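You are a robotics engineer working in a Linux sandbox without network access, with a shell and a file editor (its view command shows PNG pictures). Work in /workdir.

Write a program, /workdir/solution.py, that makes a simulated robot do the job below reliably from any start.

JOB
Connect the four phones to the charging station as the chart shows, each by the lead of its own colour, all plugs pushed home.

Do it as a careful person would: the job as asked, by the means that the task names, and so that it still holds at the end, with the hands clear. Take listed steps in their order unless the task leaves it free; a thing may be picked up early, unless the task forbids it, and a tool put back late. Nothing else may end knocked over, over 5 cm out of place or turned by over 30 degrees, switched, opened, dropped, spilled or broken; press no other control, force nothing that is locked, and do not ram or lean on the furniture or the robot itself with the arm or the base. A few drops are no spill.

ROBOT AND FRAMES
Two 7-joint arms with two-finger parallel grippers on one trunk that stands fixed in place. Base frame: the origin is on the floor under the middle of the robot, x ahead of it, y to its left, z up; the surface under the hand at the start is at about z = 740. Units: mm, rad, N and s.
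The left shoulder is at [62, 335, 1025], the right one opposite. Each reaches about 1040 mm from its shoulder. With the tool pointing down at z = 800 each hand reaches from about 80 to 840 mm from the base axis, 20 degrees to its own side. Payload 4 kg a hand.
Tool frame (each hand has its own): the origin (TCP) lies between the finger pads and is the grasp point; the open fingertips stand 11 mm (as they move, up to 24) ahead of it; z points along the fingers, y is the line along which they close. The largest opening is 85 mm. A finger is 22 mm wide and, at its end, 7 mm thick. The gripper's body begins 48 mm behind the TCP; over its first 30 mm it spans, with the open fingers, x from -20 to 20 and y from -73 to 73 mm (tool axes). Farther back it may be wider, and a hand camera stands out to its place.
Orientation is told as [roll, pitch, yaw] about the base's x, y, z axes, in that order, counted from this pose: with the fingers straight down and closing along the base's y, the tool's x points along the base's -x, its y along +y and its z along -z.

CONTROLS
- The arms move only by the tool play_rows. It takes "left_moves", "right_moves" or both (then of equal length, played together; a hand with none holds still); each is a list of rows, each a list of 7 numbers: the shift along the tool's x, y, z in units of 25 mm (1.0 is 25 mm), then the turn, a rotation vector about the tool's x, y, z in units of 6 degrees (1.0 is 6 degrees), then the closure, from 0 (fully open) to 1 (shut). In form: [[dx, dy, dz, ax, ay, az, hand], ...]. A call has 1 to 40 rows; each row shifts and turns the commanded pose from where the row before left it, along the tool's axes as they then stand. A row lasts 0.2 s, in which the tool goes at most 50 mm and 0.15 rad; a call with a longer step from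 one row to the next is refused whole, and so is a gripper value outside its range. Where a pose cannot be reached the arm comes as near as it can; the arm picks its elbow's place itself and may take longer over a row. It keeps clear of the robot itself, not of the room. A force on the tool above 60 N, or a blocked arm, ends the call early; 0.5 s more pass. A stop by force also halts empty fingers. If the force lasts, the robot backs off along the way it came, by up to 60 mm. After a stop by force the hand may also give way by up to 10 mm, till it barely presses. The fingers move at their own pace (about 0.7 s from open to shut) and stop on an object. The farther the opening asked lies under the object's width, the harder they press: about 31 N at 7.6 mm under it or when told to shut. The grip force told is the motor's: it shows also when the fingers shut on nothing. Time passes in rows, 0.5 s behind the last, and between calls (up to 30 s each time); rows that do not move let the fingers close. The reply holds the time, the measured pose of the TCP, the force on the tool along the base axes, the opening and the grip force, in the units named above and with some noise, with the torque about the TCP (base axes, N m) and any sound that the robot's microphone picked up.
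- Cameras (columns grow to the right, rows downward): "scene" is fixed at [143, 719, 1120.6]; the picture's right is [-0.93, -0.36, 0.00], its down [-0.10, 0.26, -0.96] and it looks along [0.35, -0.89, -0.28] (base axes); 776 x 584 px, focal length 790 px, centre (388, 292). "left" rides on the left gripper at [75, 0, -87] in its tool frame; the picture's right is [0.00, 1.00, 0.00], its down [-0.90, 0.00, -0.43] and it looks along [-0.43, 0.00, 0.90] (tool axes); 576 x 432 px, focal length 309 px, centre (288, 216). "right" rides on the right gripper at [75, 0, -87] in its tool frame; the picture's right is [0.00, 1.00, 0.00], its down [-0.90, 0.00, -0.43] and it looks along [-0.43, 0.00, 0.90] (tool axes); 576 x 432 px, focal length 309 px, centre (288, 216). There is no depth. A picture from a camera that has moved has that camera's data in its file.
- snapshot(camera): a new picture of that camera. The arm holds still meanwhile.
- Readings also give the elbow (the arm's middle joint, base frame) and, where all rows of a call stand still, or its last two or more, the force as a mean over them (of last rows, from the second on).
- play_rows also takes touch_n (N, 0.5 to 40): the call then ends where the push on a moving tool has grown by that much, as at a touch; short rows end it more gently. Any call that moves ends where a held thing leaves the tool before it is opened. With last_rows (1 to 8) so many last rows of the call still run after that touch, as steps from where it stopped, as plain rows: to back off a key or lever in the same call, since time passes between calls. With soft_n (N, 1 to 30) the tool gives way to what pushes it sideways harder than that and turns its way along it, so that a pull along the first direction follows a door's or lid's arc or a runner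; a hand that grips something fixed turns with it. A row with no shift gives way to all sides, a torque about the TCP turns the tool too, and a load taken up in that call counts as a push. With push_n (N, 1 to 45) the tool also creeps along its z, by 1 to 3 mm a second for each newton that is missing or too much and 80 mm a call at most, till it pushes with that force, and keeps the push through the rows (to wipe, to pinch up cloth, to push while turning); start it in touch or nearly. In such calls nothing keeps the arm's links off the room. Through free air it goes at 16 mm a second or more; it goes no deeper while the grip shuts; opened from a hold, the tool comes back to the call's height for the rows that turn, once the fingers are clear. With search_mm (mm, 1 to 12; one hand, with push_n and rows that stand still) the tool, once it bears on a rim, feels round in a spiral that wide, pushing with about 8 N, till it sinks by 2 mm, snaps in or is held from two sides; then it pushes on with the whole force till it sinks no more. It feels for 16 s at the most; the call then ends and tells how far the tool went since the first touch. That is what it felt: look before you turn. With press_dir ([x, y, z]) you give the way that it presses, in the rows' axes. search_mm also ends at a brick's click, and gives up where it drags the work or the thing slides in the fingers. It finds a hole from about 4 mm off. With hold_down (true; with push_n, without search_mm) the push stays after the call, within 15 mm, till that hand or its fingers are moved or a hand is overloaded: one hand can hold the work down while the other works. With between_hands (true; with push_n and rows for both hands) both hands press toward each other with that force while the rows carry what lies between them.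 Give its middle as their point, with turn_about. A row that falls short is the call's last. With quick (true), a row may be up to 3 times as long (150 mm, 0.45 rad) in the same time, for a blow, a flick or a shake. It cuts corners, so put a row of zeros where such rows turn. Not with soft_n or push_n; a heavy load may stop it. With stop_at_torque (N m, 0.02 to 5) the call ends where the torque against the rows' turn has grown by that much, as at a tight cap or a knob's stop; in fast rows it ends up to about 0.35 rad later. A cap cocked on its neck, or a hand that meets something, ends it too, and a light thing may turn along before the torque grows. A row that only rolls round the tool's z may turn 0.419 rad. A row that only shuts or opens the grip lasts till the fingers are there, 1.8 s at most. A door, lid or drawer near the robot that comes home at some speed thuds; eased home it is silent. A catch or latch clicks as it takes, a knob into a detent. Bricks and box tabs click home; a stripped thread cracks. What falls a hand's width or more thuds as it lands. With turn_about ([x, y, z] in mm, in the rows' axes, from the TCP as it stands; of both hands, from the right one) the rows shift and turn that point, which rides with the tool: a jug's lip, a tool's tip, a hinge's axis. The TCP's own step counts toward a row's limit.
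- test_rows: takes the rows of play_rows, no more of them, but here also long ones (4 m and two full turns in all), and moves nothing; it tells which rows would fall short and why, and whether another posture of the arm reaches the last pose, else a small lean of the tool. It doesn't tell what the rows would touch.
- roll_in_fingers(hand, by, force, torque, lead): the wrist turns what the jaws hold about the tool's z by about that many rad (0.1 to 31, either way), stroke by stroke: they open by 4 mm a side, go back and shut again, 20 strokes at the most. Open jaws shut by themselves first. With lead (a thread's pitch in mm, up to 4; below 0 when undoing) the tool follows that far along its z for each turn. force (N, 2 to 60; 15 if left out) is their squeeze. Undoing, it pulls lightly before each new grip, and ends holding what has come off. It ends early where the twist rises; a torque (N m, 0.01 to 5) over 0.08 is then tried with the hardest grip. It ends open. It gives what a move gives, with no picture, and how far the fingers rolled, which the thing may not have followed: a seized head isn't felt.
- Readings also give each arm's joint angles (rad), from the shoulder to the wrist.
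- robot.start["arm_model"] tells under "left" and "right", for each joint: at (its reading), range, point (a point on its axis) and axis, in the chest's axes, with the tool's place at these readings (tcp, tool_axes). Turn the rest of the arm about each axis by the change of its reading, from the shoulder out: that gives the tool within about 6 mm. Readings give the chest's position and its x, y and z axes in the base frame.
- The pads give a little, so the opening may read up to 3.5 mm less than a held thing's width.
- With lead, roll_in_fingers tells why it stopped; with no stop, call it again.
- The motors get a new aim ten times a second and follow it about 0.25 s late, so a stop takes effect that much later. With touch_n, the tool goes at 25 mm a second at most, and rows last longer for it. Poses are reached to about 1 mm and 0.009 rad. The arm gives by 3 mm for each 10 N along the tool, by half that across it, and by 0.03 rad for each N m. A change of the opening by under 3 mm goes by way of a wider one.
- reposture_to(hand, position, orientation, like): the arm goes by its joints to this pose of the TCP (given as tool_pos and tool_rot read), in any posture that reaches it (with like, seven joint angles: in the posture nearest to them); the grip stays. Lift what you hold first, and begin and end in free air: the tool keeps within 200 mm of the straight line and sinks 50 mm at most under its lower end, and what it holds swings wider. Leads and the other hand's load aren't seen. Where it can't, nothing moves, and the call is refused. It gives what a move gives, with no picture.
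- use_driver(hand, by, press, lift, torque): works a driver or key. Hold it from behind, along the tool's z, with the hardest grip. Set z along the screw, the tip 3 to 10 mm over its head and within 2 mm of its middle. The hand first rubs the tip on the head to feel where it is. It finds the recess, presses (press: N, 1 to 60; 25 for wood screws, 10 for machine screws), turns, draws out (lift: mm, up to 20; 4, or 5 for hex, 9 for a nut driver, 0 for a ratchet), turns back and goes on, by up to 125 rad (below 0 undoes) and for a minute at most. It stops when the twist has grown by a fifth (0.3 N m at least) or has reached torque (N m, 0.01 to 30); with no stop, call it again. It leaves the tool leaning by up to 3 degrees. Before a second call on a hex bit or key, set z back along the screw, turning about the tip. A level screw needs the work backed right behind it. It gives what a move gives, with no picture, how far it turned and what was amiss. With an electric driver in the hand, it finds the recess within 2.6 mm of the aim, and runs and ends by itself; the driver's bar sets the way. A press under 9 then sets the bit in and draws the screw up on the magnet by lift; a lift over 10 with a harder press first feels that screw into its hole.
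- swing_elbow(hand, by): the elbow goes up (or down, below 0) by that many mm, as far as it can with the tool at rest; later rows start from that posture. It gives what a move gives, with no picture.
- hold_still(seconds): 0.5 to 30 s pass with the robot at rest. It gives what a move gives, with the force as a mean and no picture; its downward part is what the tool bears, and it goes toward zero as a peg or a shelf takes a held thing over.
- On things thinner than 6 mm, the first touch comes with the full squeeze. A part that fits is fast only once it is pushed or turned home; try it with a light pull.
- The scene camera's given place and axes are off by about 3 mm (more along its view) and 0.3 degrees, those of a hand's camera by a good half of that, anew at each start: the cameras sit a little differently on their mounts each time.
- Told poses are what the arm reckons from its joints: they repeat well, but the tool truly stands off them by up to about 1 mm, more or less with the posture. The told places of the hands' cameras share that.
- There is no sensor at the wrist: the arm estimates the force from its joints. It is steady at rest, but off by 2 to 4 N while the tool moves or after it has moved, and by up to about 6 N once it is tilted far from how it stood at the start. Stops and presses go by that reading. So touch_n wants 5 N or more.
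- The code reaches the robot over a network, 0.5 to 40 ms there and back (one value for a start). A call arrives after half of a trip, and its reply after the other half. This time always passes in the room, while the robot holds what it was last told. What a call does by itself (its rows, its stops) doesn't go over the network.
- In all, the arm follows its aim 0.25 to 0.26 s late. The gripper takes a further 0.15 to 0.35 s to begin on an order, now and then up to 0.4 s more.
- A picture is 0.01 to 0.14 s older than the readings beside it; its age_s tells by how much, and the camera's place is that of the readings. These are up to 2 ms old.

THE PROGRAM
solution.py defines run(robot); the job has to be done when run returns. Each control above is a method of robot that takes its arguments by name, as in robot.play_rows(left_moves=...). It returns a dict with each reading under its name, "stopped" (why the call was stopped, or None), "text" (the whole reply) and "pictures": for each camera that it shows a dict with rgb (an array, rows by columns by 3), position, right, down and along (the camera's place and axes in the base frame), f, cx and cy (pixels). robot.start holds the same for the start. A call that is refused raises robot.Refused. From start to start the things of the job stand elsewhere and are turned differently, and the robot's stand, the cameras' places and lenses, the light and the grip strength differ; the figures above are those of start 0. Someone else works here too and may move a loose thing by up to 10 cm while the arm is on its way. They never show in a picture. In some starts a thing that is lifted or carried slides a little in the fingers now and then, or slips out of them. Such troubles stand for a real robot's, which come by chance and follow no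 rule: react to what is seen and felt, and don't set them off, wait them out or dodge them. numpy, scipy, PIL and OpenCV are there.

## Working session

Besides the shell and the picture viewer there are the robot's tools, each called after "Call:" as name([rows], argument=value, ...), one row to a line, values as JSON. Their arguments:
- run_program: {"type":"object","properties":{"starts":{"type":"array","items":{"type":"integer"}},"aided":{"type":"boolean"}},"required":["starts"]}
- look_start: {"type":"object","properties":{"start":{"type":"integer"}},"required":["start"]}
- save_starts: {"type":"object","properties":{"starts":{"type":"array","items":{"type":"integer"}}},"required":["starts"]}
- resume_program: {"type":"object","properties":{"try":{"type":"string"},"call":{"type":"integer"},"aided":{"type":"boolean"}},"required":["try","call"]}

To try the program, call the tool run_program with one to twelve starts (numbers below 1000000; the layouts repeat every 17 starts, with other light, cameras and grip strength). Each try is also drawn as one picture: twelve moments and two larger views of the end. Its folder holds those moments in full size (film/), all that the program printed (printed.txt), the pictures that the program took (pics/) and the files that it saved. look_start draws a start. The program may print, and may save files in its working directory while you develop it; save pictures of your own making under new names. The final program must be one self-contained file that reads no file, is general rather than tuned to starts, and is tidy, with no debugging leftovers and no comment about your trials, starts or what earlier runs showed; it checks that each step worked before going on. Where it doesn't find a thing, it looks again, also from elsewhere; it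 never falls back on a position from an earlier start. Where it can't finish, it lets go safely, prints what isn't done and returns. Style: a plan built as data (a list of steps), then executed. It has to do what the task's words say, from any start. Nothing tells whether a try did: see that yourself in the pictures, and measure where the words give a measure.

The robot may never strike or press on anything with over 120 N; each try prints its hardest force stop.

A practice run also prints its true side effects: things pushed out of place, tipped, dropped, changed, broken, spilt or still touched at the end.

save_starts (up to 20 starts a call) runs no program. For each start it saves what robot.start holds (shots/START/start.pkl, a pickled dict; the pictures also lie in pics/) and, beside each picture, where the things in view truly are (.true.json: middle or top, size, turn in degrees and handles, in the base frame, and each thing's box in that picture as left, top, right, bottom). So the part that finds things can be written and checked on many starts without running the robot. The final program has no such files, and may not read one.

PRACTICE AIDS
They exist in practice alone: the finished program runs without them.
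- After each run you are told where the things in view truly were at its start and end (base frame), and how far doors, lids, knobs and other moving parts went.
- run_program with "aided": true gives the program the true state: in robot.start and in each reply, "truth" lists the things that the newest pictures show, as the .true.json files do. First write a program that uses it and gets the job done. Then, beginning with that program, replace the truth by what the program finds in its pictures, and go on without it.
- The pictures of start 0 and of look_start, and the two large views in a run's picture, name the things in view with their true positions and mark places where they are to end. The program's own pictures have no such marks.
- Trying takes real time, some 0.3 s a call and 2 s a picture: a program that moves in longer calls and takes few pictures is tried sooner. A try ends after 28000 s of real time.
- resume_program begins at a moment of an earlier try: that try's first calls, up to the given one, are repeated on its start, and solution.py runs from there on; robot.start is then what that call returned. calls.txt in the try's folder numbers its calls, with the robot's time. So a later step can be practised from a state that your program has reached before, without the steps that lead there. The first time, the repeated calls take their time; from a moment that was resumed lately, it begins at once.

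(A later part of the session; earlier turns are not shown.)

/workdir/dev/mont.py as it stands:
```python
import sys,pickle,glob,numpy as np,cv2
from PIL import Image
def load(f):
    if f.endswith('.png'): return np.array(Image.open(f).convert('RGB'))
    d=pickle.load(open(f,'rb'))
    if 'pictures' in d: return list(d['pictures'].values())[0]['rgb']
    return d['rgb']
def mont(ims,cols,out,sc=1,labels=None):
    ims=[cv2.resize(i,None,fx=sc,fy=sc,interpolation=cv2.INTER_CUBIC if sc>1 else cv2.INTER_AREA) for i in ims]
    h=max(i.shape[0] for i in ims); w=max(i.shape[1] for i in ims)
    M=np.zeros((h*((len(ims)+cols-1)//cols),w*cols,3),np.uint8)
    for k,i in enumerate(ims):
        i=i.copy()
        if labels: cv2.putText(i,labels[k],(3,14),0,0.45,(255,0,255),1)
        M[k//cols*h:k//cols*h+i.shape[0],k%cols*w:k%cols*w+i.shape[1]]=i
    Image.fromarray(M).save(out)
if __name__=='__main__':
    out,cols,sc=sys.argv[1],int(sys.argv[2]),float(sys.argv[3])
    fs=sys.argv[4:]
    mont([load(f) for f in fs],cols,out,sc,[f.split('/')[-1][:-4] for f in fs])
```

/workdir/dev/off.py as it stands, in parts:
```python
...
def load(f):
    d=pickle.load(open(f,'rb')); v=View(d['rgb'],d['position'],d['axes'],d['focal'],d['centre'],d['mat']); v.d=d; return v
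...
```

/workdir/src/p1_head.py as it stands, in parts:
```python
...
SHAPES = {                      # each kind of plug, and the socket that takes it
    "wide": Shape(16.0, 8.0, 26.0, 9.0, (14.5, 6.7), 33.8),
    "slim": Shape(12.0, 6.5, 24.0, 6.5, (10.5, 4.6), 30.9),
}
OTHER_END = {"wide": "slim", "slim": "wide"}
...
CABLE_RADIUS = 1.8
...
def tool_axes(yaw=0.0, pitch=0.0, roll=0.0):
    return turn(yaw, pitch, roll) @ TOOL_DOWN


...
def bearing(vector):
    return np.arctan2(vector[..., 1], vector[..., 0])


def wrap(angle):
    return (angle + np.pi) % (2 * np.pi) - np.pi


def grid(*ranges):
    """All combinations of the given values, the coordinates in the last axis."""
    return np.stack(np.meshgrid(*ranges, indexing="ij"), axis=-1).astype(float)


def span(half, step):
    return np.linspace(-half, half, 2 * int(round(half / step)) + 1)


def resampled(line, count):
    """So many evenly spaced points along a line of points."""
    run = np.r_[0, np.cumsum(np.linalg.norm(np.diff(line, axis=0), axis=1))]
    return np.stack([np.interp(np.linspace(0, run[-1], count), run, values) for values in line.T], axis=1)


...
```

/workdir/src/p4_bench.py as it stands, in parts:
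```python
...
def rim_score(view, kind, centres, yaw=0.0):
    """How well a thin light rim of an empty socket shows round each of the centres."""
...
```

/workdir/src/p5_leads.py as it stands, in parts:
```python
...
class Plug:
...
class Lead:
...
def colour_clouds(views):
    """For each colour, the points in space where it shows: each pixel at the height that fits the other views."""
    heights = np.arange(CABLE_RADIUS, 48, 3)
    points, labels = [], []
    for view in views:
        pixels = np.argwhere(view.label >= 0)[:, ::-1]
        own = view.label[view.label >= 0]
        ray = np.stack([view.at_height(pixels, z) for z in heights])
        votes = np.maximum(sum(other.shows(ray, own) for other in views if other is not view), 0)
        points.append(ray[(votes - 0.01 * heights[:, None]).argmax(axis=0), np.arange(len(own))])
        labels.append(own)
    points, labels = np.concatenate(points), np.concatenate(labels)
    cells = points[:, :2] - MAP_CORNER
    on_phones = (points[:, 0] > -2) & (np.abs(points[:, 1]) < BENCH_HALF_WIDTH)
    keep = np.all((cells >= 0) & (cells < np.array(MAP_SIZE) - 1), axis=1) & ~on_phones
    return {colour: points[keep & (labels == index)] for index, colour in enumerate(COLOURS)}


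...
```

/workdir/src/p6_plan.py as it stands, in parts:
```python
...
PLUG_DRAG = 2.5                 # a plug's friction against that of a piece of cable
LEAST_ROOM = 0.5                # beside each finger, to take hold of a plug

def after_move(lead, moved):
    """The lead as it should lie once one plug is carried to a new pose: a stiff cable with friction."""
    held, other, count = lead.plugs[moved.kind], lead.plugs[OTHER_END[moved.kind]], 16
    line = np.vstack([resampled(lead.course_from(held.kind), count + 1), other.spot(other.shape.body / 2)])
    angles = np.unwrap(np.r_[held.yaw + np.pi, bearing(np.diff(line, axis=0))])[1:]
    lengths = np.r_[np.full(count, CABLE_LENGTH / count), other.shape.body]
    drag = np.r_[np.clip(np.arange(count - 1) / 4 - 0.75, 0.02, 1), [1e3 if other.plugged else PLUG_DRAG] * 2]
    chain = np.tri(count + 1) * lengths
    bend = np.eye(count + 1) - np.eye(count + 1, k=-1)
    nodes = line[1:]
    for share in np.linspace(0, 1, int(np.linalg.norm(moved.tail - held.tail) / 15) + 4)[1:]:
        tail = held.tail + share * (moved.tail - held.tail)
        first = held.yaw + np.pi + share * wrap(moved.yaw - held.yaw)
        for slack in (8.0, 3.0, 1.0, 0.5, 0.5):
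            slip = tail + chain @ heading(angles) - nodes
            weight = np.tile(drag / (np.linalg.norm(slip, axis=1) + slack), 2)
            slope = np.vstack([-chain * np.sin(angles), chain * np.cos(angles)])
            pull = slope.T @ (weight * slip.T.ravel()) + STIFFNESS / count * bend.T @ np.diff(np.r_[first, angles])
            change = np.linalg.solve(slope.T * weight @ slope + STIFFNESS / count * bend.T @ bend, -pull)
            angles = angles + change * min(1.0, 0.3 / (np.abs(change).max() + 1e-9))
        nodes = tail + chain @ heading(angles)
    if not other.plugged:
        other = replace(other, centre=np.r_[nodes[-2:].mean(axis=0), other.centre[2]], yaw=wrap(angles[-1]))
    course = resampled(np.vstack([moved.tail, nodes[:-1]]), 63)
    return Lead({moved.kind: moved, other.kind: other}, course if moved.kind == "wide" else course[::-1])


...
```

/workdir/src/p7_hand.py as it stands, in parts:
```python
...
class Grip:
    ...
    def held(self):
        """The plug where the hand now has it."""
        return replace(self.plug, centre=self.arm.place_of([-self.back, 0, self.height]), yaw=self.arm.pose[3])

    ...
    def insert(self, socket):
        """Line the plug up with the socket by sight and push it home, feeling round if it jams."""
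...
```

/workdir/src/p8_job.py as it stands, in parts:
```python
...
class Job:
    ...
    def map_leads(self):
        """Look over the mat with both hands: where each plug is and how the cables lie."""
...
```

```bash
cd /workdir && grep -n "" runs/010_start9/log.txt | sed -E 's/([0-9]\.[0-9]{2})[0-9]+/\1/g; s/ +/ /g' | cut -c1-170 | sed -n '4,14p;50,72p'; cat > /tmp/t.py <<'E'
exec(open('/workdir/dev/off.py').read())
fs=sorted(glob.glob('/workdir/runs/010_start9/v*insert.pkl'))[:13]
ims=[]
for f in fs:
    v=load(f); y=v.d['pose'][1]; k='wide' if abs(y)<100 else 'slim'
    g=grid(span(9,.3),span(6,.3)+y,[SHAPES[k].socket_z]).reshape(-1,3); s=rim_score(v,k,g)
    print(f[-18:],v.d['origin'],np.degrees(bearing(v.d['frame'][:,0])).round(2),v.d['pose'][:3],g[s.argmax()],s.max().round(2),(v.position-v.d['pose'][:3])@tool_axes(*v.d['pose'][3:]))
    ims.append(v.rgb.astype(np.uint8)[210:370,238:338])
mont(ims[:6],6,'v/a.png',2.4)
E
python3 /tmp/t.py
```

```text
4: go l t=13.5 [-165. 100. 100. 0. 0. 0.] err [ 0.89 -0.06 -0.2 0.17 -0.2 -0.3 ] F [0.1, 0.1, -1.3] w 85.3 
5: LOOK v002_l_line_up_arms
6: go l t=15.5 [-23.98 0. 95.54 0. -0.6 0. ] err [ 0.74 0.24 -0.34 0.07 0.3 0.2 ] F [1.5, 0.6, 0.7] w 85.3 
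7: LOOK v003_l_line_up_arms
8: LOOK v004_l_line_up_arms
9: go l t=23.9 [ -4.71 168.07 103.99 0. -0.35 0. ] err [ 0.41 0.12 0.31 -0.54 -0.3 -0.2 ] F [0.0, 1.4, 1.2] w 85.3 
10: LOOK v005_l_line_up_arms
11:socket ('red', 'slim') [ 0.6 208.38 30.9 ] [ 0. 207.78 30.9 ]
12:socket ('green', 'slim') [ 0.6 127.76 30.9 ] [ 0.3 128.96 30.9 ]
13: go l t=26.5 [-150. 430. 300. 0.3 0. 0. ] err [ 0.08 0.71 -0.2 0.16 -0.5 -0.2 ] F [1.5, 0.5, -0.8] w 85.3 
14: go r t=29.8 [-165. -100. 100. 0. 0. 0.] err [ 0.63 -0.27 0.8 -0.33 -0.2 0. ] F [0.9, 0.4, 0.3] w 85.3 
50: go l t=66.6 [-73.46 170.28 36.6 0.52 0. 0. ] err [-1.06 0.98 -0.1 -0.29 -0.3 0.4 ] F [0.7, 0.9, -0.1] w 22.4 
51: go l t=67.9 [-73.46 170.28 24.6 0.52 0. 0. ] err [-0.76 0.28 1.2 -0.39 -0.4 0. ] F [-2.0, 1.1, 4.6] w 21.9 
52: go l t=69.0 [-73.46 170.28 24.6 0.52 0. 0. ] err [ 0.05 -0.82 1.3 -0.29 -0.3 -0.3 ] F [1.7, -0.8, 3.9] w 11.9 
53: LOOK v020_l___init__
54: ends [-13.8 14. ] height 22.64 width 11.9
55: go l t=72.0 [-35.4 128.96 53.55 0. 0. 0. ] err [-0.73 0.78 -1.05 -0.24 0.2 0.3 ] F [0.0, 0.1, -2.2] w 11.9 
56: LOOK v021_l_insert
57: slide [-0.6 -1.2] socket [ 3.9 -2.1 0. ] 0.59
58: go l t=73.2 [-21.3 126.86 53.55 0. 0. 0. ] err [-0.61 0.55 -0.45 -0.04 0.2 0.3 ] F [0.5, 1.5, 0.0] w 11.9 
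59: go l t=75.5 [ -3.8 126.86 53.55 0. 0. 0. ] err [-7.81 0.1 0.45 -0.24 1.4 0.3 ] F [-11.9, 1.3, 3.7] w 11.9 snap 
60: press short 0.12 True
61: go l t=76.4 [-11.11 126.86 53.55 0. 0. 0. ] err [-0.8 0.09 0.25 -0.24 -0.2 0.2 ] F [-0.1, 0.7, -0.5] w 11.9 
62: go l t=77.5 [-11.11 126.86 53.55 0. 0. 0. ] err [-1.5 0.89 -1.05 -0.24 0. 0.2 ] F [-1.3, 1.2, 0.4] w 20.0 
63: go l t=78.9 [-14.11 126.86 98.55 0. 0. 0. ] err [-1.5 0.28 -0.05 -0.24 -0.2 0. ] F [-1.2, -0.1, -2.3] w 20.0 
64: go l t=80.7 [-18.86 0. 147.15 0. 0.25 0. ] err [-1.77 0.71 -0.95 -0.24 0.1 0.2 ] F [-1.7, 1.0, -0.4] w 85.3 
65: LOOK v022_l_map_leads
66: go l t=82.2 [-173.86 0. 147.15 0. 0.25 0. ] err [-1.97 0.29 -0.75 -0.24 0. 0. ] F [0.9, -0.9, -0.8] w 85.3 
67: LOOK v023_l_map_leads
68: go l t=84.6 [-173.86 210. 147.15 0. 0.25 0. ] err [-1.44 -0.81 -0.55 -0.04 -0.1 0.4 ] F [1.1, 0.1, -0.2] w 85.3 
69: LOOK v024_l_map_leads
70: go l t=86.1 [-18.86 210. 147.15 0. 0.25 0. ] err [-1.13 -2.39 -0.45 1.16 0. 1.6 ] F [-0.8, 1.1, -1.3] w 85.3 
71: LOOK v025_l_map_leads
72: go l t=86.9 [-150. 430. 300. 0.3 0. 0. ] err [ 115.71 -199.55 -136.9 -25.14 22. 1.8 ] F [-0.7, -0.3, -0.9] w 85.3 NOT OK chest axes: [[1.0, 0.0, 0.00], [0.0, 1.0, 0.0
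/v021_l_insert.pkl [523.22  34.1  740.  ] -0.27 [-36.13 129.74  52.5 ] [  4.8  127.04  30.9 ] 0.64 [ 73.57  -0.64 -82.92]
/v031_l_insert.pkl [523.22  34.1  740.  ] -0.27 [-39.92  64.52  55.5 ] [ 4.5  62.42 33.8 ] 0.93 [ 73.4   -0.52 -82.97]
/v032_l_insert.pkl [523.22  34.1  740.  ] -0.27 [-44.51  62.2   55.7 ] [ 4.8 62.2 33.8] 0.95 [ 73.29  -0.77 -82.87]
/v033_l_insert.pkl [523.22  34.1  740.  ] -0.27 [-40.82  64.71  56.5 ] [ 4.5  62.31 33.8 ] 0.95 [ 73.5   -0.25 -83.07]
/v034_l_insert.pkl [523.22  34.1  740.  ] -0.27 [-43.71  62.7   53.1 ] [ 4.2 62.1 33.8] 0.96 [ 73.19  -0.62 -82.97]
/v035_l_insert.pkl [523.22  34.1  740.  ] -0.27 [-40.03  66.22  55.  ] [ 4.5  62.32 33.8 ] 0.82 [ 73.39  -0.72 -83.17]
/v036_l_insert.pkl [523.22  34.1  740.  ] -0.27 [-41.91  61.91  54.5 ] [ 4.5  62.51 33.8 ] 0.95 [ 73.5   -0.43 -83.07]
/v046_r_insert.pkl [523.64  35.19 740.  ] -0.17 [ -34.66 -128.19   53.6 ] [   1.5  -127.89   30.9 ] 0.86 [ 77.07   0.29 -88.19]
/v056_l_insert.pkl [523.22  34.1  740.  ] -0.27 [-39.27 -32.28  56.4 ] [  4.5  -33.48  33.8 ] 0.94 [ 73.5   -0.38 -83.08]
/v078_r_insert.pkl [523.64  35.19 740.  ] -0.17 [ -36.73 -208.09   54.2 ] [   1.5  -208.09   30.9 ] 0.87 [ 77.01   0.14 -88.32]
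/v094_l_insert.pkl [523.22  34.1  740.  ] -0.27 [-38.23 -63.97  51.7 ] [  3.9  -65.77  33.8 ] 0.96 [ 73.73  -0.34 -82.9 ]
/v095_l_insert.pkl [523.22  34.1  740.  ] -0.27 [-38.02 -64.77  52.5 ] [  4.5  -65.97  33.8 ] 0.94 [ 73.35  -0.66 -82.85]
/v111_l_insert.pkl [523.22  34.1  740.  ] -0.27 [-40.07  32.52  56.3 ] [ 4.8  30.12 33.8 ] 0.92 [ 73.42  -0.73 -83.23]
```

View /workdir/v/a.png

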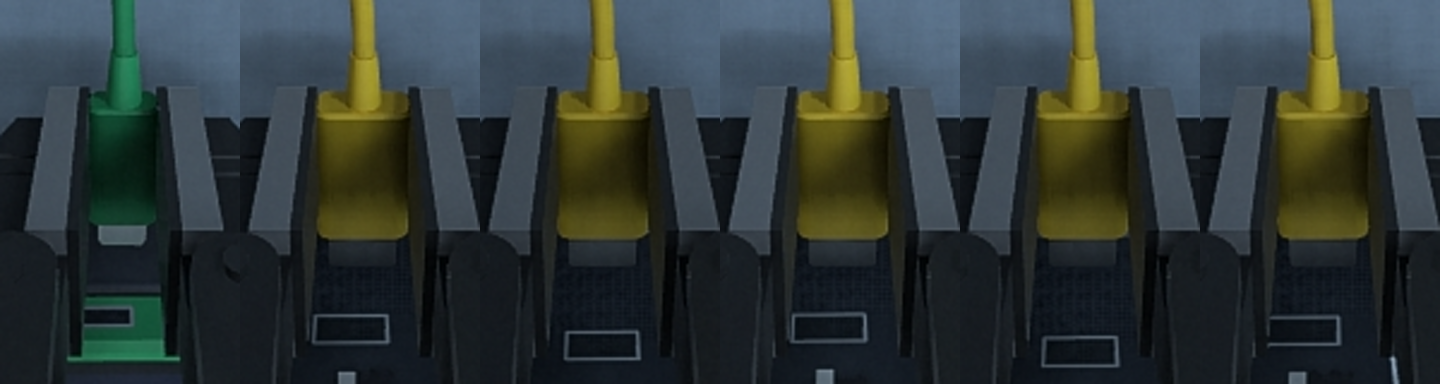

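```bash
cd /workdir && grep -H "NOT OK" runs/010_*/log.txt | sed -E 's/chest axes: \[\[.*\]\]//; s/([0-9]\.[0-9]{2})[0-9]+/\1/g; s/ +/ /g; s/runs.010_start//; s/.log.txt//' | cut -c1-220 | head -30; grep -c "NOT OK" runs/010_*/log.txt; python3 - <<'E'
import pickle
d=pickle.load(open('/workdir/shots/9/start.pkl','rb'))
print(d['chest axes'] if 'chest axes' in d else [k for k in d])
print([j['range'] for j in d['arm_model']['left']['joints']] if 'joints' in d['arm_model']['left'] else d['arm_model']['left'].keys())
E
```

```text
0: go l t=399.7 [-150. 430. 300. 0.3 0. 0. ] err [-5.37 0.68 1.1 0.25 -0.7 0.2 ] F [-0.4, -1.9, 2.0] w 84.8 NOT OK [-0.79, 0.22, -0.85, 1.70, 0.18, 1.28, 2.74]
4: go r t=398.9 [-150. -430. 300. -0.3 0. 0. ] err [-5.25 -0.65 2. -0.16 -0.3 -0.3 ] F [-0.8, 0.0, -2.0] w 85.2 NOT OK [-0.93, 0.26, -0.96, 1.68, 0.23, 1.30, 2.77]
6: go l t=67.7 [-173.86 210. 147.15 0. 0.25 0. ] err [ 0.07 -32.43 -0.55 0.92 -0.2 1. ] F [0.2, 0.2, -0.5] w 85.2 NOT OK [-2.95, -0.38, -3.06, 2.00, -0.05, 1.00, 3.05]
6: go l t=68.7 [-18.86 210. 147.15 0. 0.25 0. ] err [-116.2 -26.52 -0.05 2.12 -0.2 2.6 ] F [-1.7, 1.8, 0.9] w 85.2 NOT OK [-2.95, -0.44, -3.03, 1.88, -0.05, 1.06, 3.07]
6: go l t=69.6 [-150. 430. 300. 0.3 0. 0. ] err [ 13.31 -210.91 -130.5 -21.48 20.6 4. ] F [-1.1, -0.5, 0.7] w 85.2 NOT OK [-3.06, -0.37, -3.06, 1.90, -0.01, 1.07, 3.06]
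6: go l t=106.4 [-173.86 210. 147.15 0. 0.25 0. ] err [ 0.07 -32.93 0.05 0.22 0.1 0.9 ] F [0.3, 1.0, -0.8] w 85.2 NOT OK [-2.95, -0.38, -3.06, 2.00, -0.05, 1.01, 3.06]
6: go l t=108.1 [-18.86 210. 147.15 0. 0.25 0. ] err [-117.3 -26.81 1.05 1.42 0. 2.3 ] F [0.6, 1.6, 0.1] w 85.2 NOT OK [-2.97, -0.44, -3.05, 1.88, -0.04, 1.06, 3.06]
6: go l t=109.1 [-150. 430. 300. 0.3 0. 0. ] err [ 11.22 -210.6 -130. -21.78 21.1 3.7 ] F [-0.6, 1.4, -1.1] w 85.2 NOT OK [-3.06, -0.37, -3.06, 1.90, -0.01, 1.07, 3.06]
6: go l t=134.4 [-173.86 210. 147.15 0. 0.25 0. ] err [ 1.17 -31.54 -0.25 0.72 0.1 1. ] F [-0.5, 2.9, -1.4] w 85.2 NOT OK [-2.96, -0.38, -3.06, 1.99, -0.05, 1.01, 3.06]
6: go l t=135.5 [-18.86 210. 147.15 0. 0.25 0. ] err [-115.3 -25.72 0.15 1.92 0.1 2.4 ] F [0.6, 2.3, -0.5] w 85.2 NOT OK [-2.97, -0.45, -3.05, 1.88, -0.04, 1.06, 3.06]
6: go l t=136.5 [-150. 430. 300. 0.3 0. 0. ] err [ 12.72 -210.21 -131.3 -21.78 20.9 3.8 ] F [-0.2, 0.6, 0.1] w 85.2 NOT OK [-3.05, -0.37, -3.05, 1.90, -0.01, 1.07, 3.06]
6: go l t=207.9 [-173.86 210. 147.15 0. 0.25 0. ] err [ 1.87 -31.54 0.15 1.12 -0.1 0.7 ] F [-0.8, 1.5, 0.7] w 85.2 NOT OK [-2.96, -0.38, -3.05, 1.99, -0.06, 1.01, 3.06]
6: go l t=208.9 [-18.86 210. 147.15 0. 0.25 0. ] err [-114.9 -26.23 0.35 1.22 0. 2.1 ] F [-1.8, 0.7, 1.5] w 85.2 NOT OK [-2.96, -0.45, -3.03, 1.87, -0.05, 1.06, 3.07]
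6: go l t=209.8 [-150. 430. 300. 0.3 0. 0. ] err [ 13.42 -210.61 -129.7 -21.38 21.1 3.8 ] F [0.6, 1.8, -0.7] w 85.2 NOT OK [-3.06, -0.37, -3.06, 1.90, -0.01, 1.08, 3.06]
6: go l t=237.8 [-173.86 210. 147.15 0. 0.25 0. ] err [ -0.53 -32.23 -0.85 0.02 -0.1 1.1 ] F [0.2, -0.3, 1.0] w 84.8 NOT OK [-2.95, -0.38, -3.06, 2.00, -0.05, 1.00, 3.06]
6: go l t=238.8 [-18.86 210. 147.15 0. 0.25 0. ] err [-116.4 -26.42 -0.15 1.12 -0.2 2.5 ] F [1.5, 1.5, 1.6] w 84.8 NOT OK [-2.97, -0.44, -3.06, 1.88, -0.04, 1.05, 3.06]
6: go l t=239.7 [-150. 430. 300. 0.3 0. 0. ] err [ 12.22 -210.61 -130.7 -21.28 20.8 3.8 ] F [-0.3, -0.2, 0.3] w 84.8 NOT OK [-3.05, -0.37, -3.05, 1.90, -0.01, 1.07, 3.06]
6: go l t=310.2 [-173.86 210. 147.15 0. 0.25 0. ] err [ 1.07 -33.04 -0.65 -0.18 -0.4 0.9 ] F [-0.1, 0.7, -0.3] w 84.8 NOT OK [-2.95, -0.38, -3.06, 2.00, -0.05, 1.00, 3.06]
6: go l t=311.1 [-18.86 210. 147.15 0. 0.25 0. ] err [-115.2 -26.82 0.25 1.82 0. 2.6 ] F [-0.8, 1.4, 0.4] w 84.8 NOT OK [-2.97, -0.45, -3.05, 1.87, -0.04, 1.06, 3.06]
6: go l t=312.1 [-150. 430. 300. 0.3 0. 0. ] err [ 13.82 -210.41 -130.5 -21.58 21.3 4. ] F [-1.3, 1.6, -0.4] w 84.8 NOT OK [-3.05, -0.37, -3.05, 1.89, -0.01, 1.08, 3.06]
6: go l t=341.5 [-173.86 210. 147.15 0. 0.25 0. ] err [ -1.03 -32.53 -0.55 0.42 -0.2 0.9 ] F [0.0, 0.4, 0.7] w 85.2 NOT OK [-2.95, -0.37, -3.05, 2.00, -0.05, 1.00, 3.06]
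6: go l t=342.5 [-18.86 210. 147.15 0. 0.25 0. ] err [-117.2 -26.41 -0.75 1.42 -0.2 2.4 ] F [0.4, 0.2, 0.3] w 85.2 NOT OK [-2.97, -0.44, -3.05, 1.88, -0.04, 1.05, 3.06]
6: go l t=343.4 [-150. 430. 300. 0.3 0. 0. ] err [ 11.72 -210.5 -130.3 -21.88 20.8 3.7 ] F [-0.1, -0.9, 0.2] w 85.2 NOT OK [-3.06, -0.37, -3.05, 1.91, -0.01, 1.07, 3.06]
6: go l t=373.5 [-173.86 210. 147.15 0. 0.25 0. ] err [ 0.01 -23.43 0.05 1.82 -0.4 1.9 ] F [-0.3, 0.8, 0.1] w 85.2 NOT OK [-2.97, -0.37, -3.05, 2.00, -0.04, 1.00, 3.06]
6: go l t=374.4 [-18.86 210. 147.15 0. 0.25 0. ] err [-116.37 -20.12 -0.05 2.12 -0.2 3.3 ] F [-0.5, 2.4, 1.0] w 85.2 NOT OK [-2.98, -0.44, -3.06, 1.88, -0.03, 1.05, 3.06]
6: go l t=375.2 [-150. 430. 300. 0.3 0. 0. ] err [ 12.76 -221.91 -140.4 -24.88 22.3 3.7 ] F [-0.1, 2.5, -1.6] w 85.2 NOT OK [-3.01, -0.40, -3.03, 1.90, -0.02, 1.06, 3.07]
6: go l t=448.4 [-173.86 210. 147.15 0. 0.25 0. ] err [ 1.32 -23.04 0.05 1.42 0. 2.1 ] F [0.3, 1.0, 0.5] w 85.2 NOT OK [-2.97, -0.38, -3.06, 2.00, -0.04, 1.01, 3.06]
6: go l t=449.5 [-18.86 210. 147.15 0. 0.25 0. ] err [-114.87 -20.23 0.15 2.72 -0.2 3.5 ] F [0.0, 0.8, 1.2] w 85.2 NOT OK [-2.98, -0.45, -3.06, 1.88, -0.03, 1.06, 3.05]
6: go l t=450.3 [-150. 430. 300. 0.3 0. 0. ] err [ 14.96 -223.02 -141.2 -24.58 22.7 3.8 ] F [0.8, 1.3, 0.2] w 85.2 NOT OK [-3.00, -0.41, -3.03, 1.89, -0.02, 1.07, 3.07]
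6: go l t=464.4 [-173.86 210. 147.15 0. 0.25 0. ] err [ 0.47 -32.14 -0.05 -0.08 -0.2 1.1 ] F [-1.1, 0.6, 0.6] w 85.2 NOT OK [-2.95, -0.38, -3.06, 2.00, -0.05, 1.00, 3.06]
runs/010_start0/log.txt:1
runs/010_start4/log.txt:1
runs/010_start6/log.txt:39
runs/010_start9/log.txt:38
[[1.0, 0.0, 0.0], [0.0, 1.0, 0.0], [0.0, 0.0, 1.0]]
dict_keys(['at', 'range', 'point', 'axis', 'slides', 'tcp', 'tool_axes'])
```

```bash
cd /workdir && ls src runs | tr '\n' ' '; echo; python3 - <<'E'
import pickle,numpy as np
np.set_printoptions(precision=2,suppress=True,linewidth=200)
for s in range(17):
    d=pickle.load(open(f'/workdir/shots/{s}/start.pkl','rb'))
    print(s,np.array(d['left_joint angles']),np.array(d['right_joint angles']))
m=d['arm_model']
for h in m:
    print(h,np.array(m[h]['range']).T)
E
for s in 6 9; do grep -m1 "NOT OK" runs/010_start$s/log.txt | sed -E 's/chest axes: \[\[.*\]\]//; s/ +/ /g' | cut -c1-220; done; grep -E "go l .*\[-150\. +430" runs/010_start0/log.txt | sed -E 's/ +/ /g' | cut -d' ' -f4,12-16 | tr '\n' ';'
```

```text
runs: 002_start0 003_start0 004_start0 005_start0 006_start0 007_start3 007_start6 007_start9 008_start11 008_start15 008_start3 008_start4 008_start6 008_start7 009_start0 009_start13 009_start3 009_start4 009_start6 009_start9 010_start0 010_start4 010_start6 010_start9  src: p1_head.py p2_view.py p3_arm.py p4_bench.py p5_leads.py p6_plan.py p7_hand.py p8_job.py 
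0 [ 0.36  0.41 -0.33  1.35  0.13  1.41  2.46] [-0.77  0.53 -1.41  1.46  0.52  1.59  2.53]
1 [-0.1   0.29 -0.67  1.54  0.18  1.38  2.55] [-0.23  0.28 -0.83  1.47  0.21  1.48  2.54]
2 [ 0.14  0.28 -0.41  1.5   0.11  1.38  2.59] [-0.57  0.36 -1.28  1.53  0.35  1.5   2.44]
3 [ 0.03  0.36 -0.63  1.49  0.21  1.36  2.46] [ 0.77  0.5   1.2   1.62 -0.47  1.35 -2.65]
4 [-0.72  0.51 -1.27  1.57  0.49  1.43  2.55] [-0.29  0.56 -0.96  1.43  0.46  1.38  2.47]
5 [-0.16  0.25 -0.68  1.56  0.16  1.39  2.6 ] [-0.11  0.32 -0.75  1.43  0.21  1.48  2.5 ]
6 [ 0.33  0.38  0.64  1.55 -0.23  1.29 -2.8 ] [ 0.12  0.38 -0.56  1.45  0.21  1.37  2.44]
7 [-0.12  0.33 -0.39  1.57  0.13  1.27  2.86] [-0.23  0.51 -0.86  1.37  0.39  1.43  2.52]
8 [ 0.57  0.55  0.91  1.45 -0.43  1.36 -2.78] [ 0.14  0.35 -0.52  1.38  0.17  1.46  2.48]
9 [-0.49  0.61 -1.24  1.45  0.58  1.48  2.4 ] [-0.31  0.52 -0.97  1.35  0.43  1.49  2.5 ]
10 [ 0.06  0.38 -0.63  1.48  0.23  1.35  2.44] [-0.4   0.31 -1.03  1.51  0.27  1.47  2.5 ]
11 [ 0.35  0.39 -0.35  1.24  0.13  1.53  2.47] [ 1.98 -0.65  1.31  1.66  0.63  1.66  2.47]
12 [ 0.34  0.72 -0.57  0.87  0.36  1.64  2.38] [ 2.   -0.64  1.33  1.65  0.62  1.65  2.47]
13 [-0.2   0.35 -0.49  1.6   0.17  1.24  2.82] [ 0.01  0.38 -0.7   1.44  0.24  1.41  2.43]
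14 [ 0.31  0.39 -0.38  1.27  0.14  1.5   2.46] [ 0.75  0.47  1.28  1.46 -0.45  1.54 -2.63]
15 [-0.07  0.53 -0.69  1.36  0.34  1.37  2.52] [-0.61  0.58 -1.3   1.5   0.56  1.48  2.45]
16 [ 0.11  0.3  -0.49  1.36  0.14  1.51  2.55] [-0.63  0.57 -1.28  1.53  0.55  1.45  2.46]
left [[-3.05 -2.2  -3.05  0.03 -3.05 -2.04 -3.05]
 [ 3.05  2.2   3.05  2.53  3.05  2.04  3.05]]
right [[-3.05 -2.2  -3.05  0.03 -3.05 -2.04 -3.05]
 [ 3.05  2.2   3.05  2.53  3.05  2.04  3.05]]
 go l t=67.7 [-173.86 210. 147.15 0. 0.25 0. ] err [ 0.07 -32.43 -0.55 0.92 -0.2 1. ] F [0.2, 0.2, -0.5] w 85.2 NOT OK [-2.957, -0.38, -3.063, 2.004, -0.058, 1.007, 3.058]
 go l t=55.6 [-150. 430. 300. 0.3 0. 0. ] err [ 122.34 -206.72 -141.2 -26.24 22.9 1.4 ] F [-0.5, -0.3, -1.9] w 85.3 NOT OK [-2.981, -0.623, -3.037, 1.504, -0.073, 1.246, 3.074]
t=24.7 err [-0.58 0.07 0. -0.55;t=59.7 err [-0.37 0.37 -0.1 0.05;t=92.5 err [-1.07 0.47 0.3 0.05;t=120.3 err [-1.57 0.17 0.1 0.05;t=166.0 err [-0.77 0.17 0.1 0.25;t=204.7 err [-3.07 0.77 1.7 0.35;t=228.8 err [-3.27 0.67 0.8 0.05;t=256.8 err [-2.87 0.57 0.4 -0.15;t=295.7 err [-4.37 1.08 1.6 0.45;t=333.4 err [-3.37 0.87 0.6 -0.15;t=360.7 err [-4.37 0.58 0.5 0.45;t=399.7 err [-5.37 0.68 1.1 0.25;t=438.9 err [ 0.82 -0.03 0.1;t=440.7 err [ 0.82 0.07 0.1;t=444.6 err [ 0.82 0.07 0.;t=446.6 err [ 0.92 -0.23 0.;t=448.5 err [ 0.92 -0.13 0.1;t=450.2 err [ 0.92 0.07 0.;t=452.2 err [ 0.83 0.17 0.;t=465.2 err [ 0.53 0.27 0.5;
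```

```bash
cd /workdir && python3 dev/mont.py v/a.png 3 0.6 runs/010_start0/map*.png; grep -E "^PLAN|TROUBLE" runs/010_start0/log.txt | sed -E "s/([0-9]\.[0-9])[0-9]+/\1/g; s/[',]//g; s/plu //g"
```

```text
PLAN [sy wy wr wb sg pul sr sr pul sb sb pul wg wg] 13.3
PLAN [wy wr wb sg pul sr sr pul sb sb pul wg wg] 13.8
PLAN [wr wb sg sr pul wg wg pul sb sb] 22.6
PLAN [wb sg pul wg wg pul sr sr pul sb sb] 34.5
PLAN [sg pul wg wg sb pul sr sr] 31.1
PLAN [pul wg wg sb pul sr sr] 32.0
PLAN [wg sb pul sr sr] 27.0
PLAN [pul sb sb pul sr sr] 31.0
PLAN [sr sb] 26.8
PLAN [pul sb sb] 11.2
PLAN [sb] 6.0
PLAN [] 0.0
```

View /workdir/v/a.png

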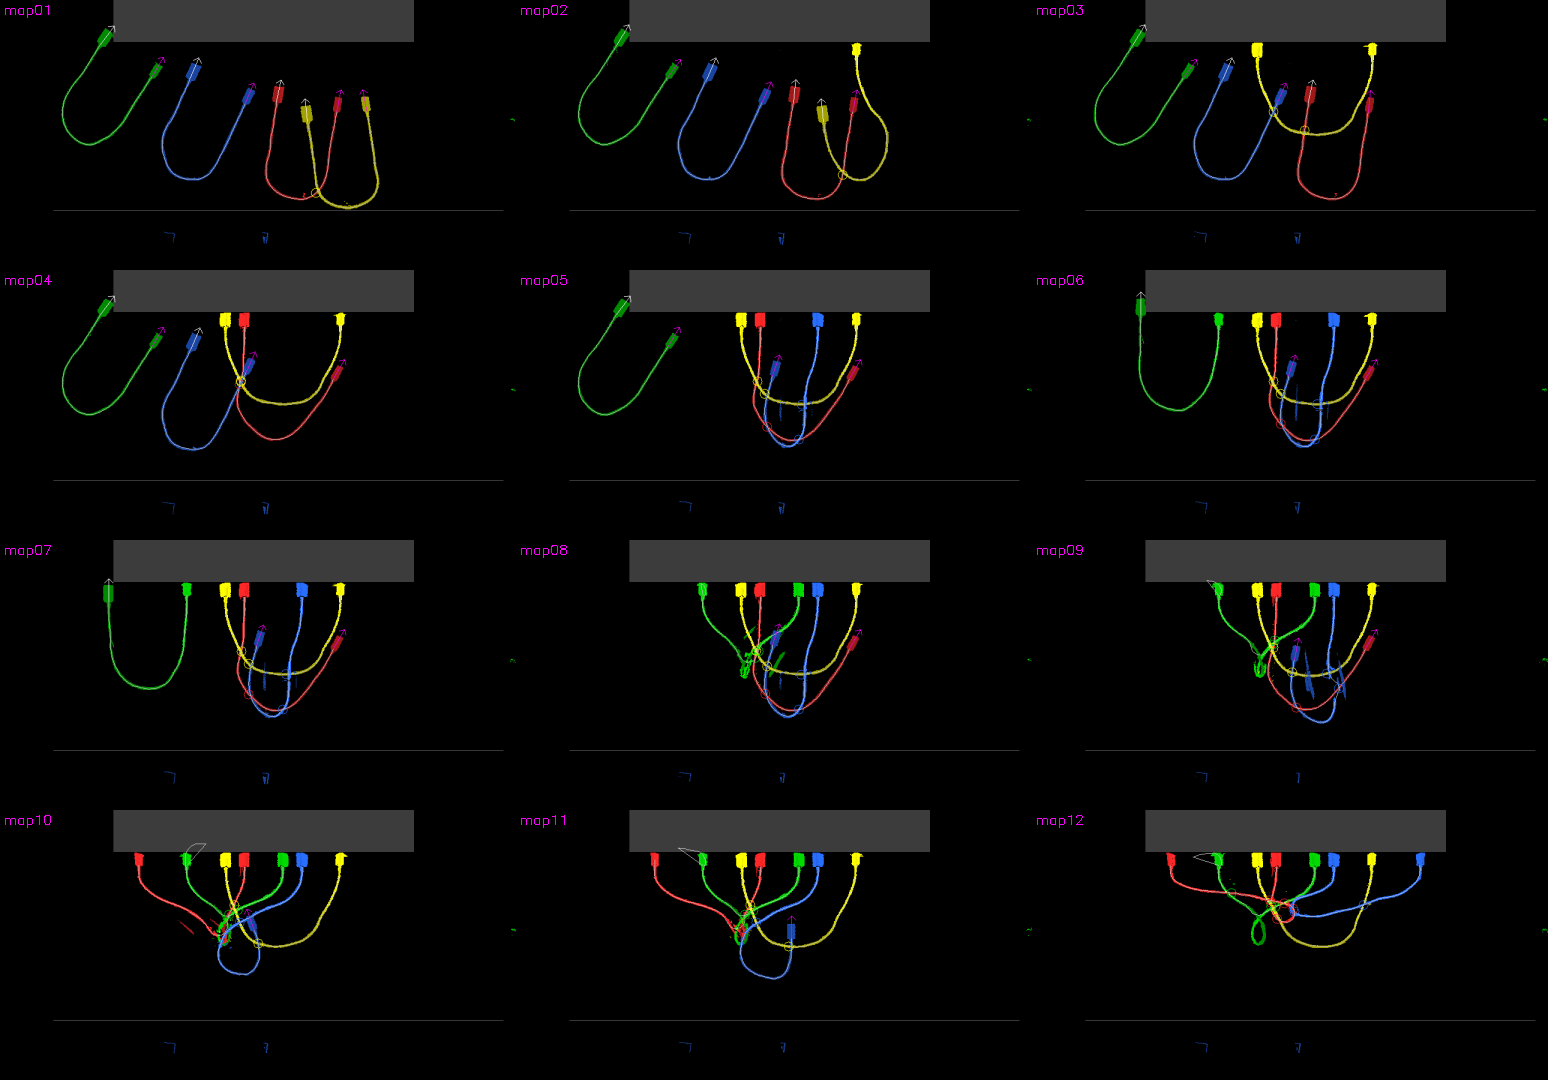

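```bash
cd /workdir && cat > dev/maps.py <<'E'
import sys,glob,re; sys.path.insert(0,'/workdir/dev')
from mont import *
run=sys.argv[1]; a=int(sys.argv[2]) if len(sys.argv)>2 else 1; b=int(sys.argv[3]) if len(sys.argv)>3 else 99
fs=sorted(glob.glob(f'/workdir/runs/{run}/map*.png'))[a-1:b]
lab={};n=0
for l in open(f'/workdir/runs/{run}/log.txt'):
    if l.startswith('MAP'): n=int(l.split()[1]); lab[n]=str(n)
    if l.startswith('PLAN'): lab[n]+=' '+''.join(re.findall(r"'([^']*)'",l)[:1])
    if l.startswith('TROUBLE') and n: lab[n]+=' !'+l[8:45].strip()
mont([load(f)[45:400,60:790] for f in fs],4,'/workdir/v/a.png',0.52,[lab[int(f[-6:-4])] for f in fs])
E
python3 dev/maps.py 010_start9 1 16
```

```text
(no output)
```

View /workdir/v/a.png

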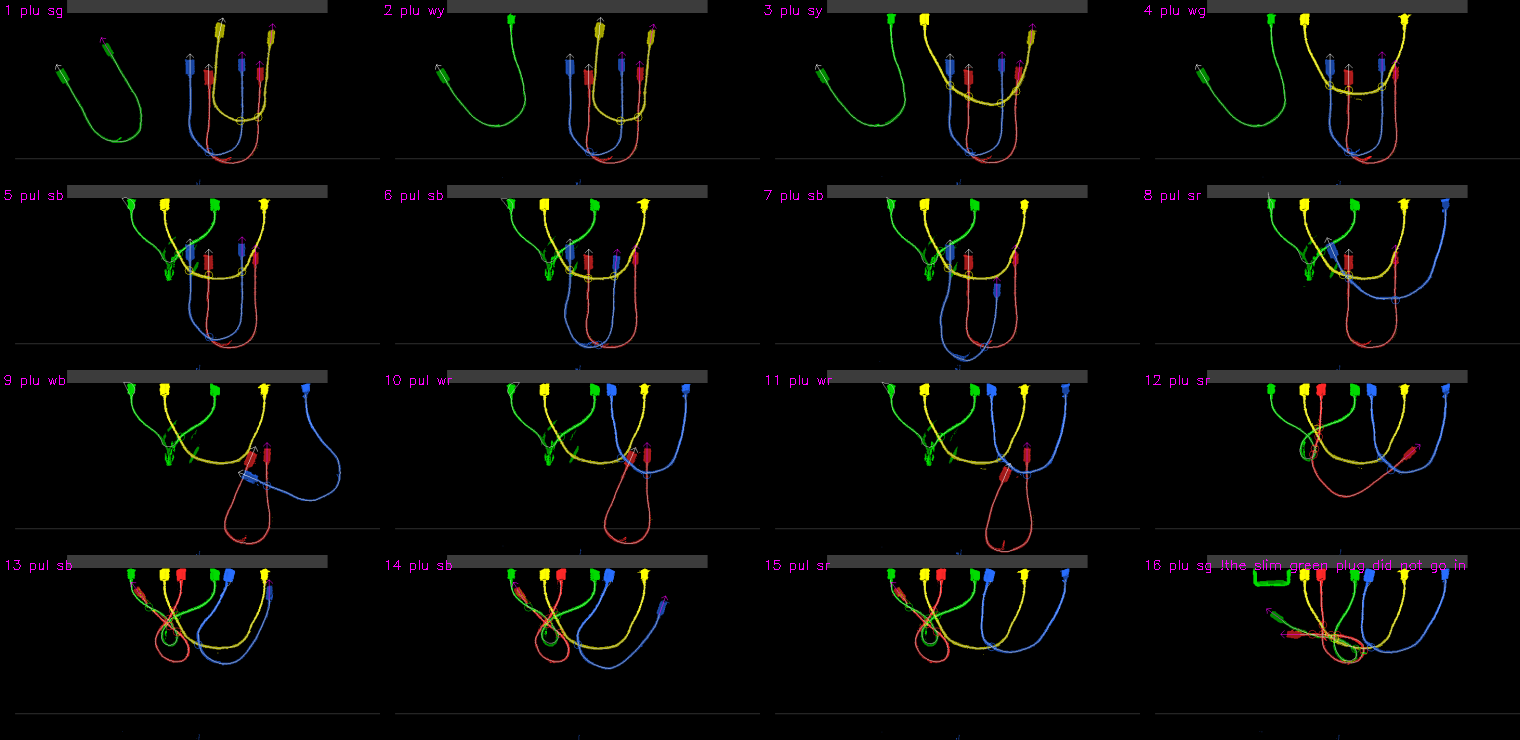

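```bash
cd /workdir && python3 - <<'E'
s=open('src/p6_plan.py').read()
s=s.replace("bend.T @ np.diff(np.r_[first, angles])","bend.T @ (np.diff(np.r_[first, angles]) - set_in)")
s=s.replace("    nodes = line[1:]\n","    set_in = REST * np.pi / 7 * (np.abs(np.arange(count + 1) - count / 2) < 4) * (1 if held.kind == \"wide\" else -1)\n    nodes = line[1:]\n")
s=s.replace("np.clip(np.arange(count - 1) / 4 - 0.75, 0.02, 1)","np.clip((np.arange(count - 1) - LIFTED) / 3, 0.02, 1)")
s=s.replace("LEAST_ROOM = 0.5 ","REST, LIFTED = 0.0, 3\nLEAST_ROOM = 0.5 ")
open('src/p6_plan.py','w').write(s)
s=open('src/p5_leads.py').read()
s=s.replace("np.arange(CABLE_RADIUS, 48, 3)","np.arange(CABLE_RADIUS, 115, 3)")
open('src/p5_leads.py','w').write(s)
E
cat > dev/fitrod.py <<'E'
exec(open('/workdir/dev/off.py').read())
def ld(f): return {c:Lead({k:Plug(c,k,*p) for k,p in P.items()},co) for c,(co,P) in pickle.load(open(f,'rb')).items()}
cases=[]
for run in sorted(sum([glob.glob('/workdir/runs/'+a) for a in sys.argv[1:]],[])):
    M=[ld(f) for f in sorted(glob.glob(run+'/map*.pkl'))]
    for a,b in zip(M,M[1:]):
        if len(a)<4 or len(b)<4: continue
        for c in a:
            for k in SHAPES:
                if b[c].plugs[k].plugged and not a[c].plugs[k].plugged and a[c].plugs[k].centre[0]<-25:
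                    both=a[c].plugs[OTHER_END[k]].plugged
                    calm=all(cKDTree(a[o].course).query(b[o].course)[0].mean()<5 for o in a if o!=c)
                    if calm and not (both and c in('red','green')): cases.append((a[c],b[c],k))
print(len(cases))
def err(show=False):
    E=[]
    for a,b,k in cases:
        p=after_move(a,b.plugs[k]); o=OTHER_END[k]
        E.append([np.linalg.norm(resampled(p.course,30)-resampled(b.course,30),axis=1).mean(),np.linalg.norm(p.plugs[o].tail-b.plugs[o].tail),abs(np.degrees(wrap(p.plugs[o].yaw-b.plugs[o].yaw)))])
    if show: print(np.round(E).T)
    return np.minimum(E,40).mean(0)
R=[]
for STIFFNESS in (4e3,1e4,3e4,1e5):
  for PLUG_DRAG in (1,2.5,6):
    for REST in (0,.5,1):
      for LIFTED in (2,5,8):
        e=err(); R.append((e.sum(),STIFFNESS,PLUG_DRAG,REST,LIFTED,e))
R.sort(key=lambda r:r[0])
for r in R[:8]: print(*r[1:])
_,STIFFNESS,PLUG_DRAG,REST,LIFTED,_=R[0]; err(True)
E
python3 dev/fitrod.py '010_*'; cat > /tmp/t.py <<'E'
exec(open('/workdir/dev/off.py').read())
fs=sorted(glob.glob('/workdir/runs/010_start0/v*map_leads.pkl'))
for m in (8,12):
    C=colour_clouds([load(f) for f in fs[6*m-6:6*m]]); print(m,{c:np.percentile(P[:,2],[50,90,97]).round() for c,P in C.items()})
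E
python3 /tmp/t.py
```

```text
16
30000.0 6 1 5 [10.84  5.99  8.77]
30000.0 6 0.5 8 [10.88  7.1   8.66]
30000.0 6 1 2 [11.39  6.45  9.19]
10000.0 2.5 1 8 [12.16  6.12  8.87]
30000.0 6 1 8 [11.38  5.74 10.14]
10000.0 6 1 8 [12.34  5.27 10.41]
30000.0 6 0.5 5 [11.96  8.16 10.08]
10000.0 2.5 0.5 8 [13.75  7.26 10.79]
[[ 4.  7.  6. 52. 20. 12. 17.  7.  9.  8.  3. 10.  5.  5.  7. 13.]
 [ 7.  0.  6. 16. 12. 17.  9.  0. 13.  8.  2.  2.  0.  4.  0.  0.]
 [ 1.  0.  8. 29. 20.  5. 25.  0. 17.  3.  0. 14.  0. 17.  0.  0.]]
8 {'red': array([ 8., 32., 35.]), 'green': array([29., 50., 53.]), 'yellow': array([23., 32., 35.]), 'blue': array([23., 47., 50.])}
12 {'red': array([26., 32., 35.]), 'green': array([26., 32., 35.]), 'yellow': array([20., 35., 38.]), 'blue': array([29., 32., 35.])}
```

```bash
cd /workdir && python3 - <<'E'
from PIL import Image
im=Image.open('runs/010_start4/film.png'); print(im.size); w,h=im.size
im.crop((0,int(h*0.55),w,h)).save('v/b.png')
E
```

```text
(1280, 1000)
```

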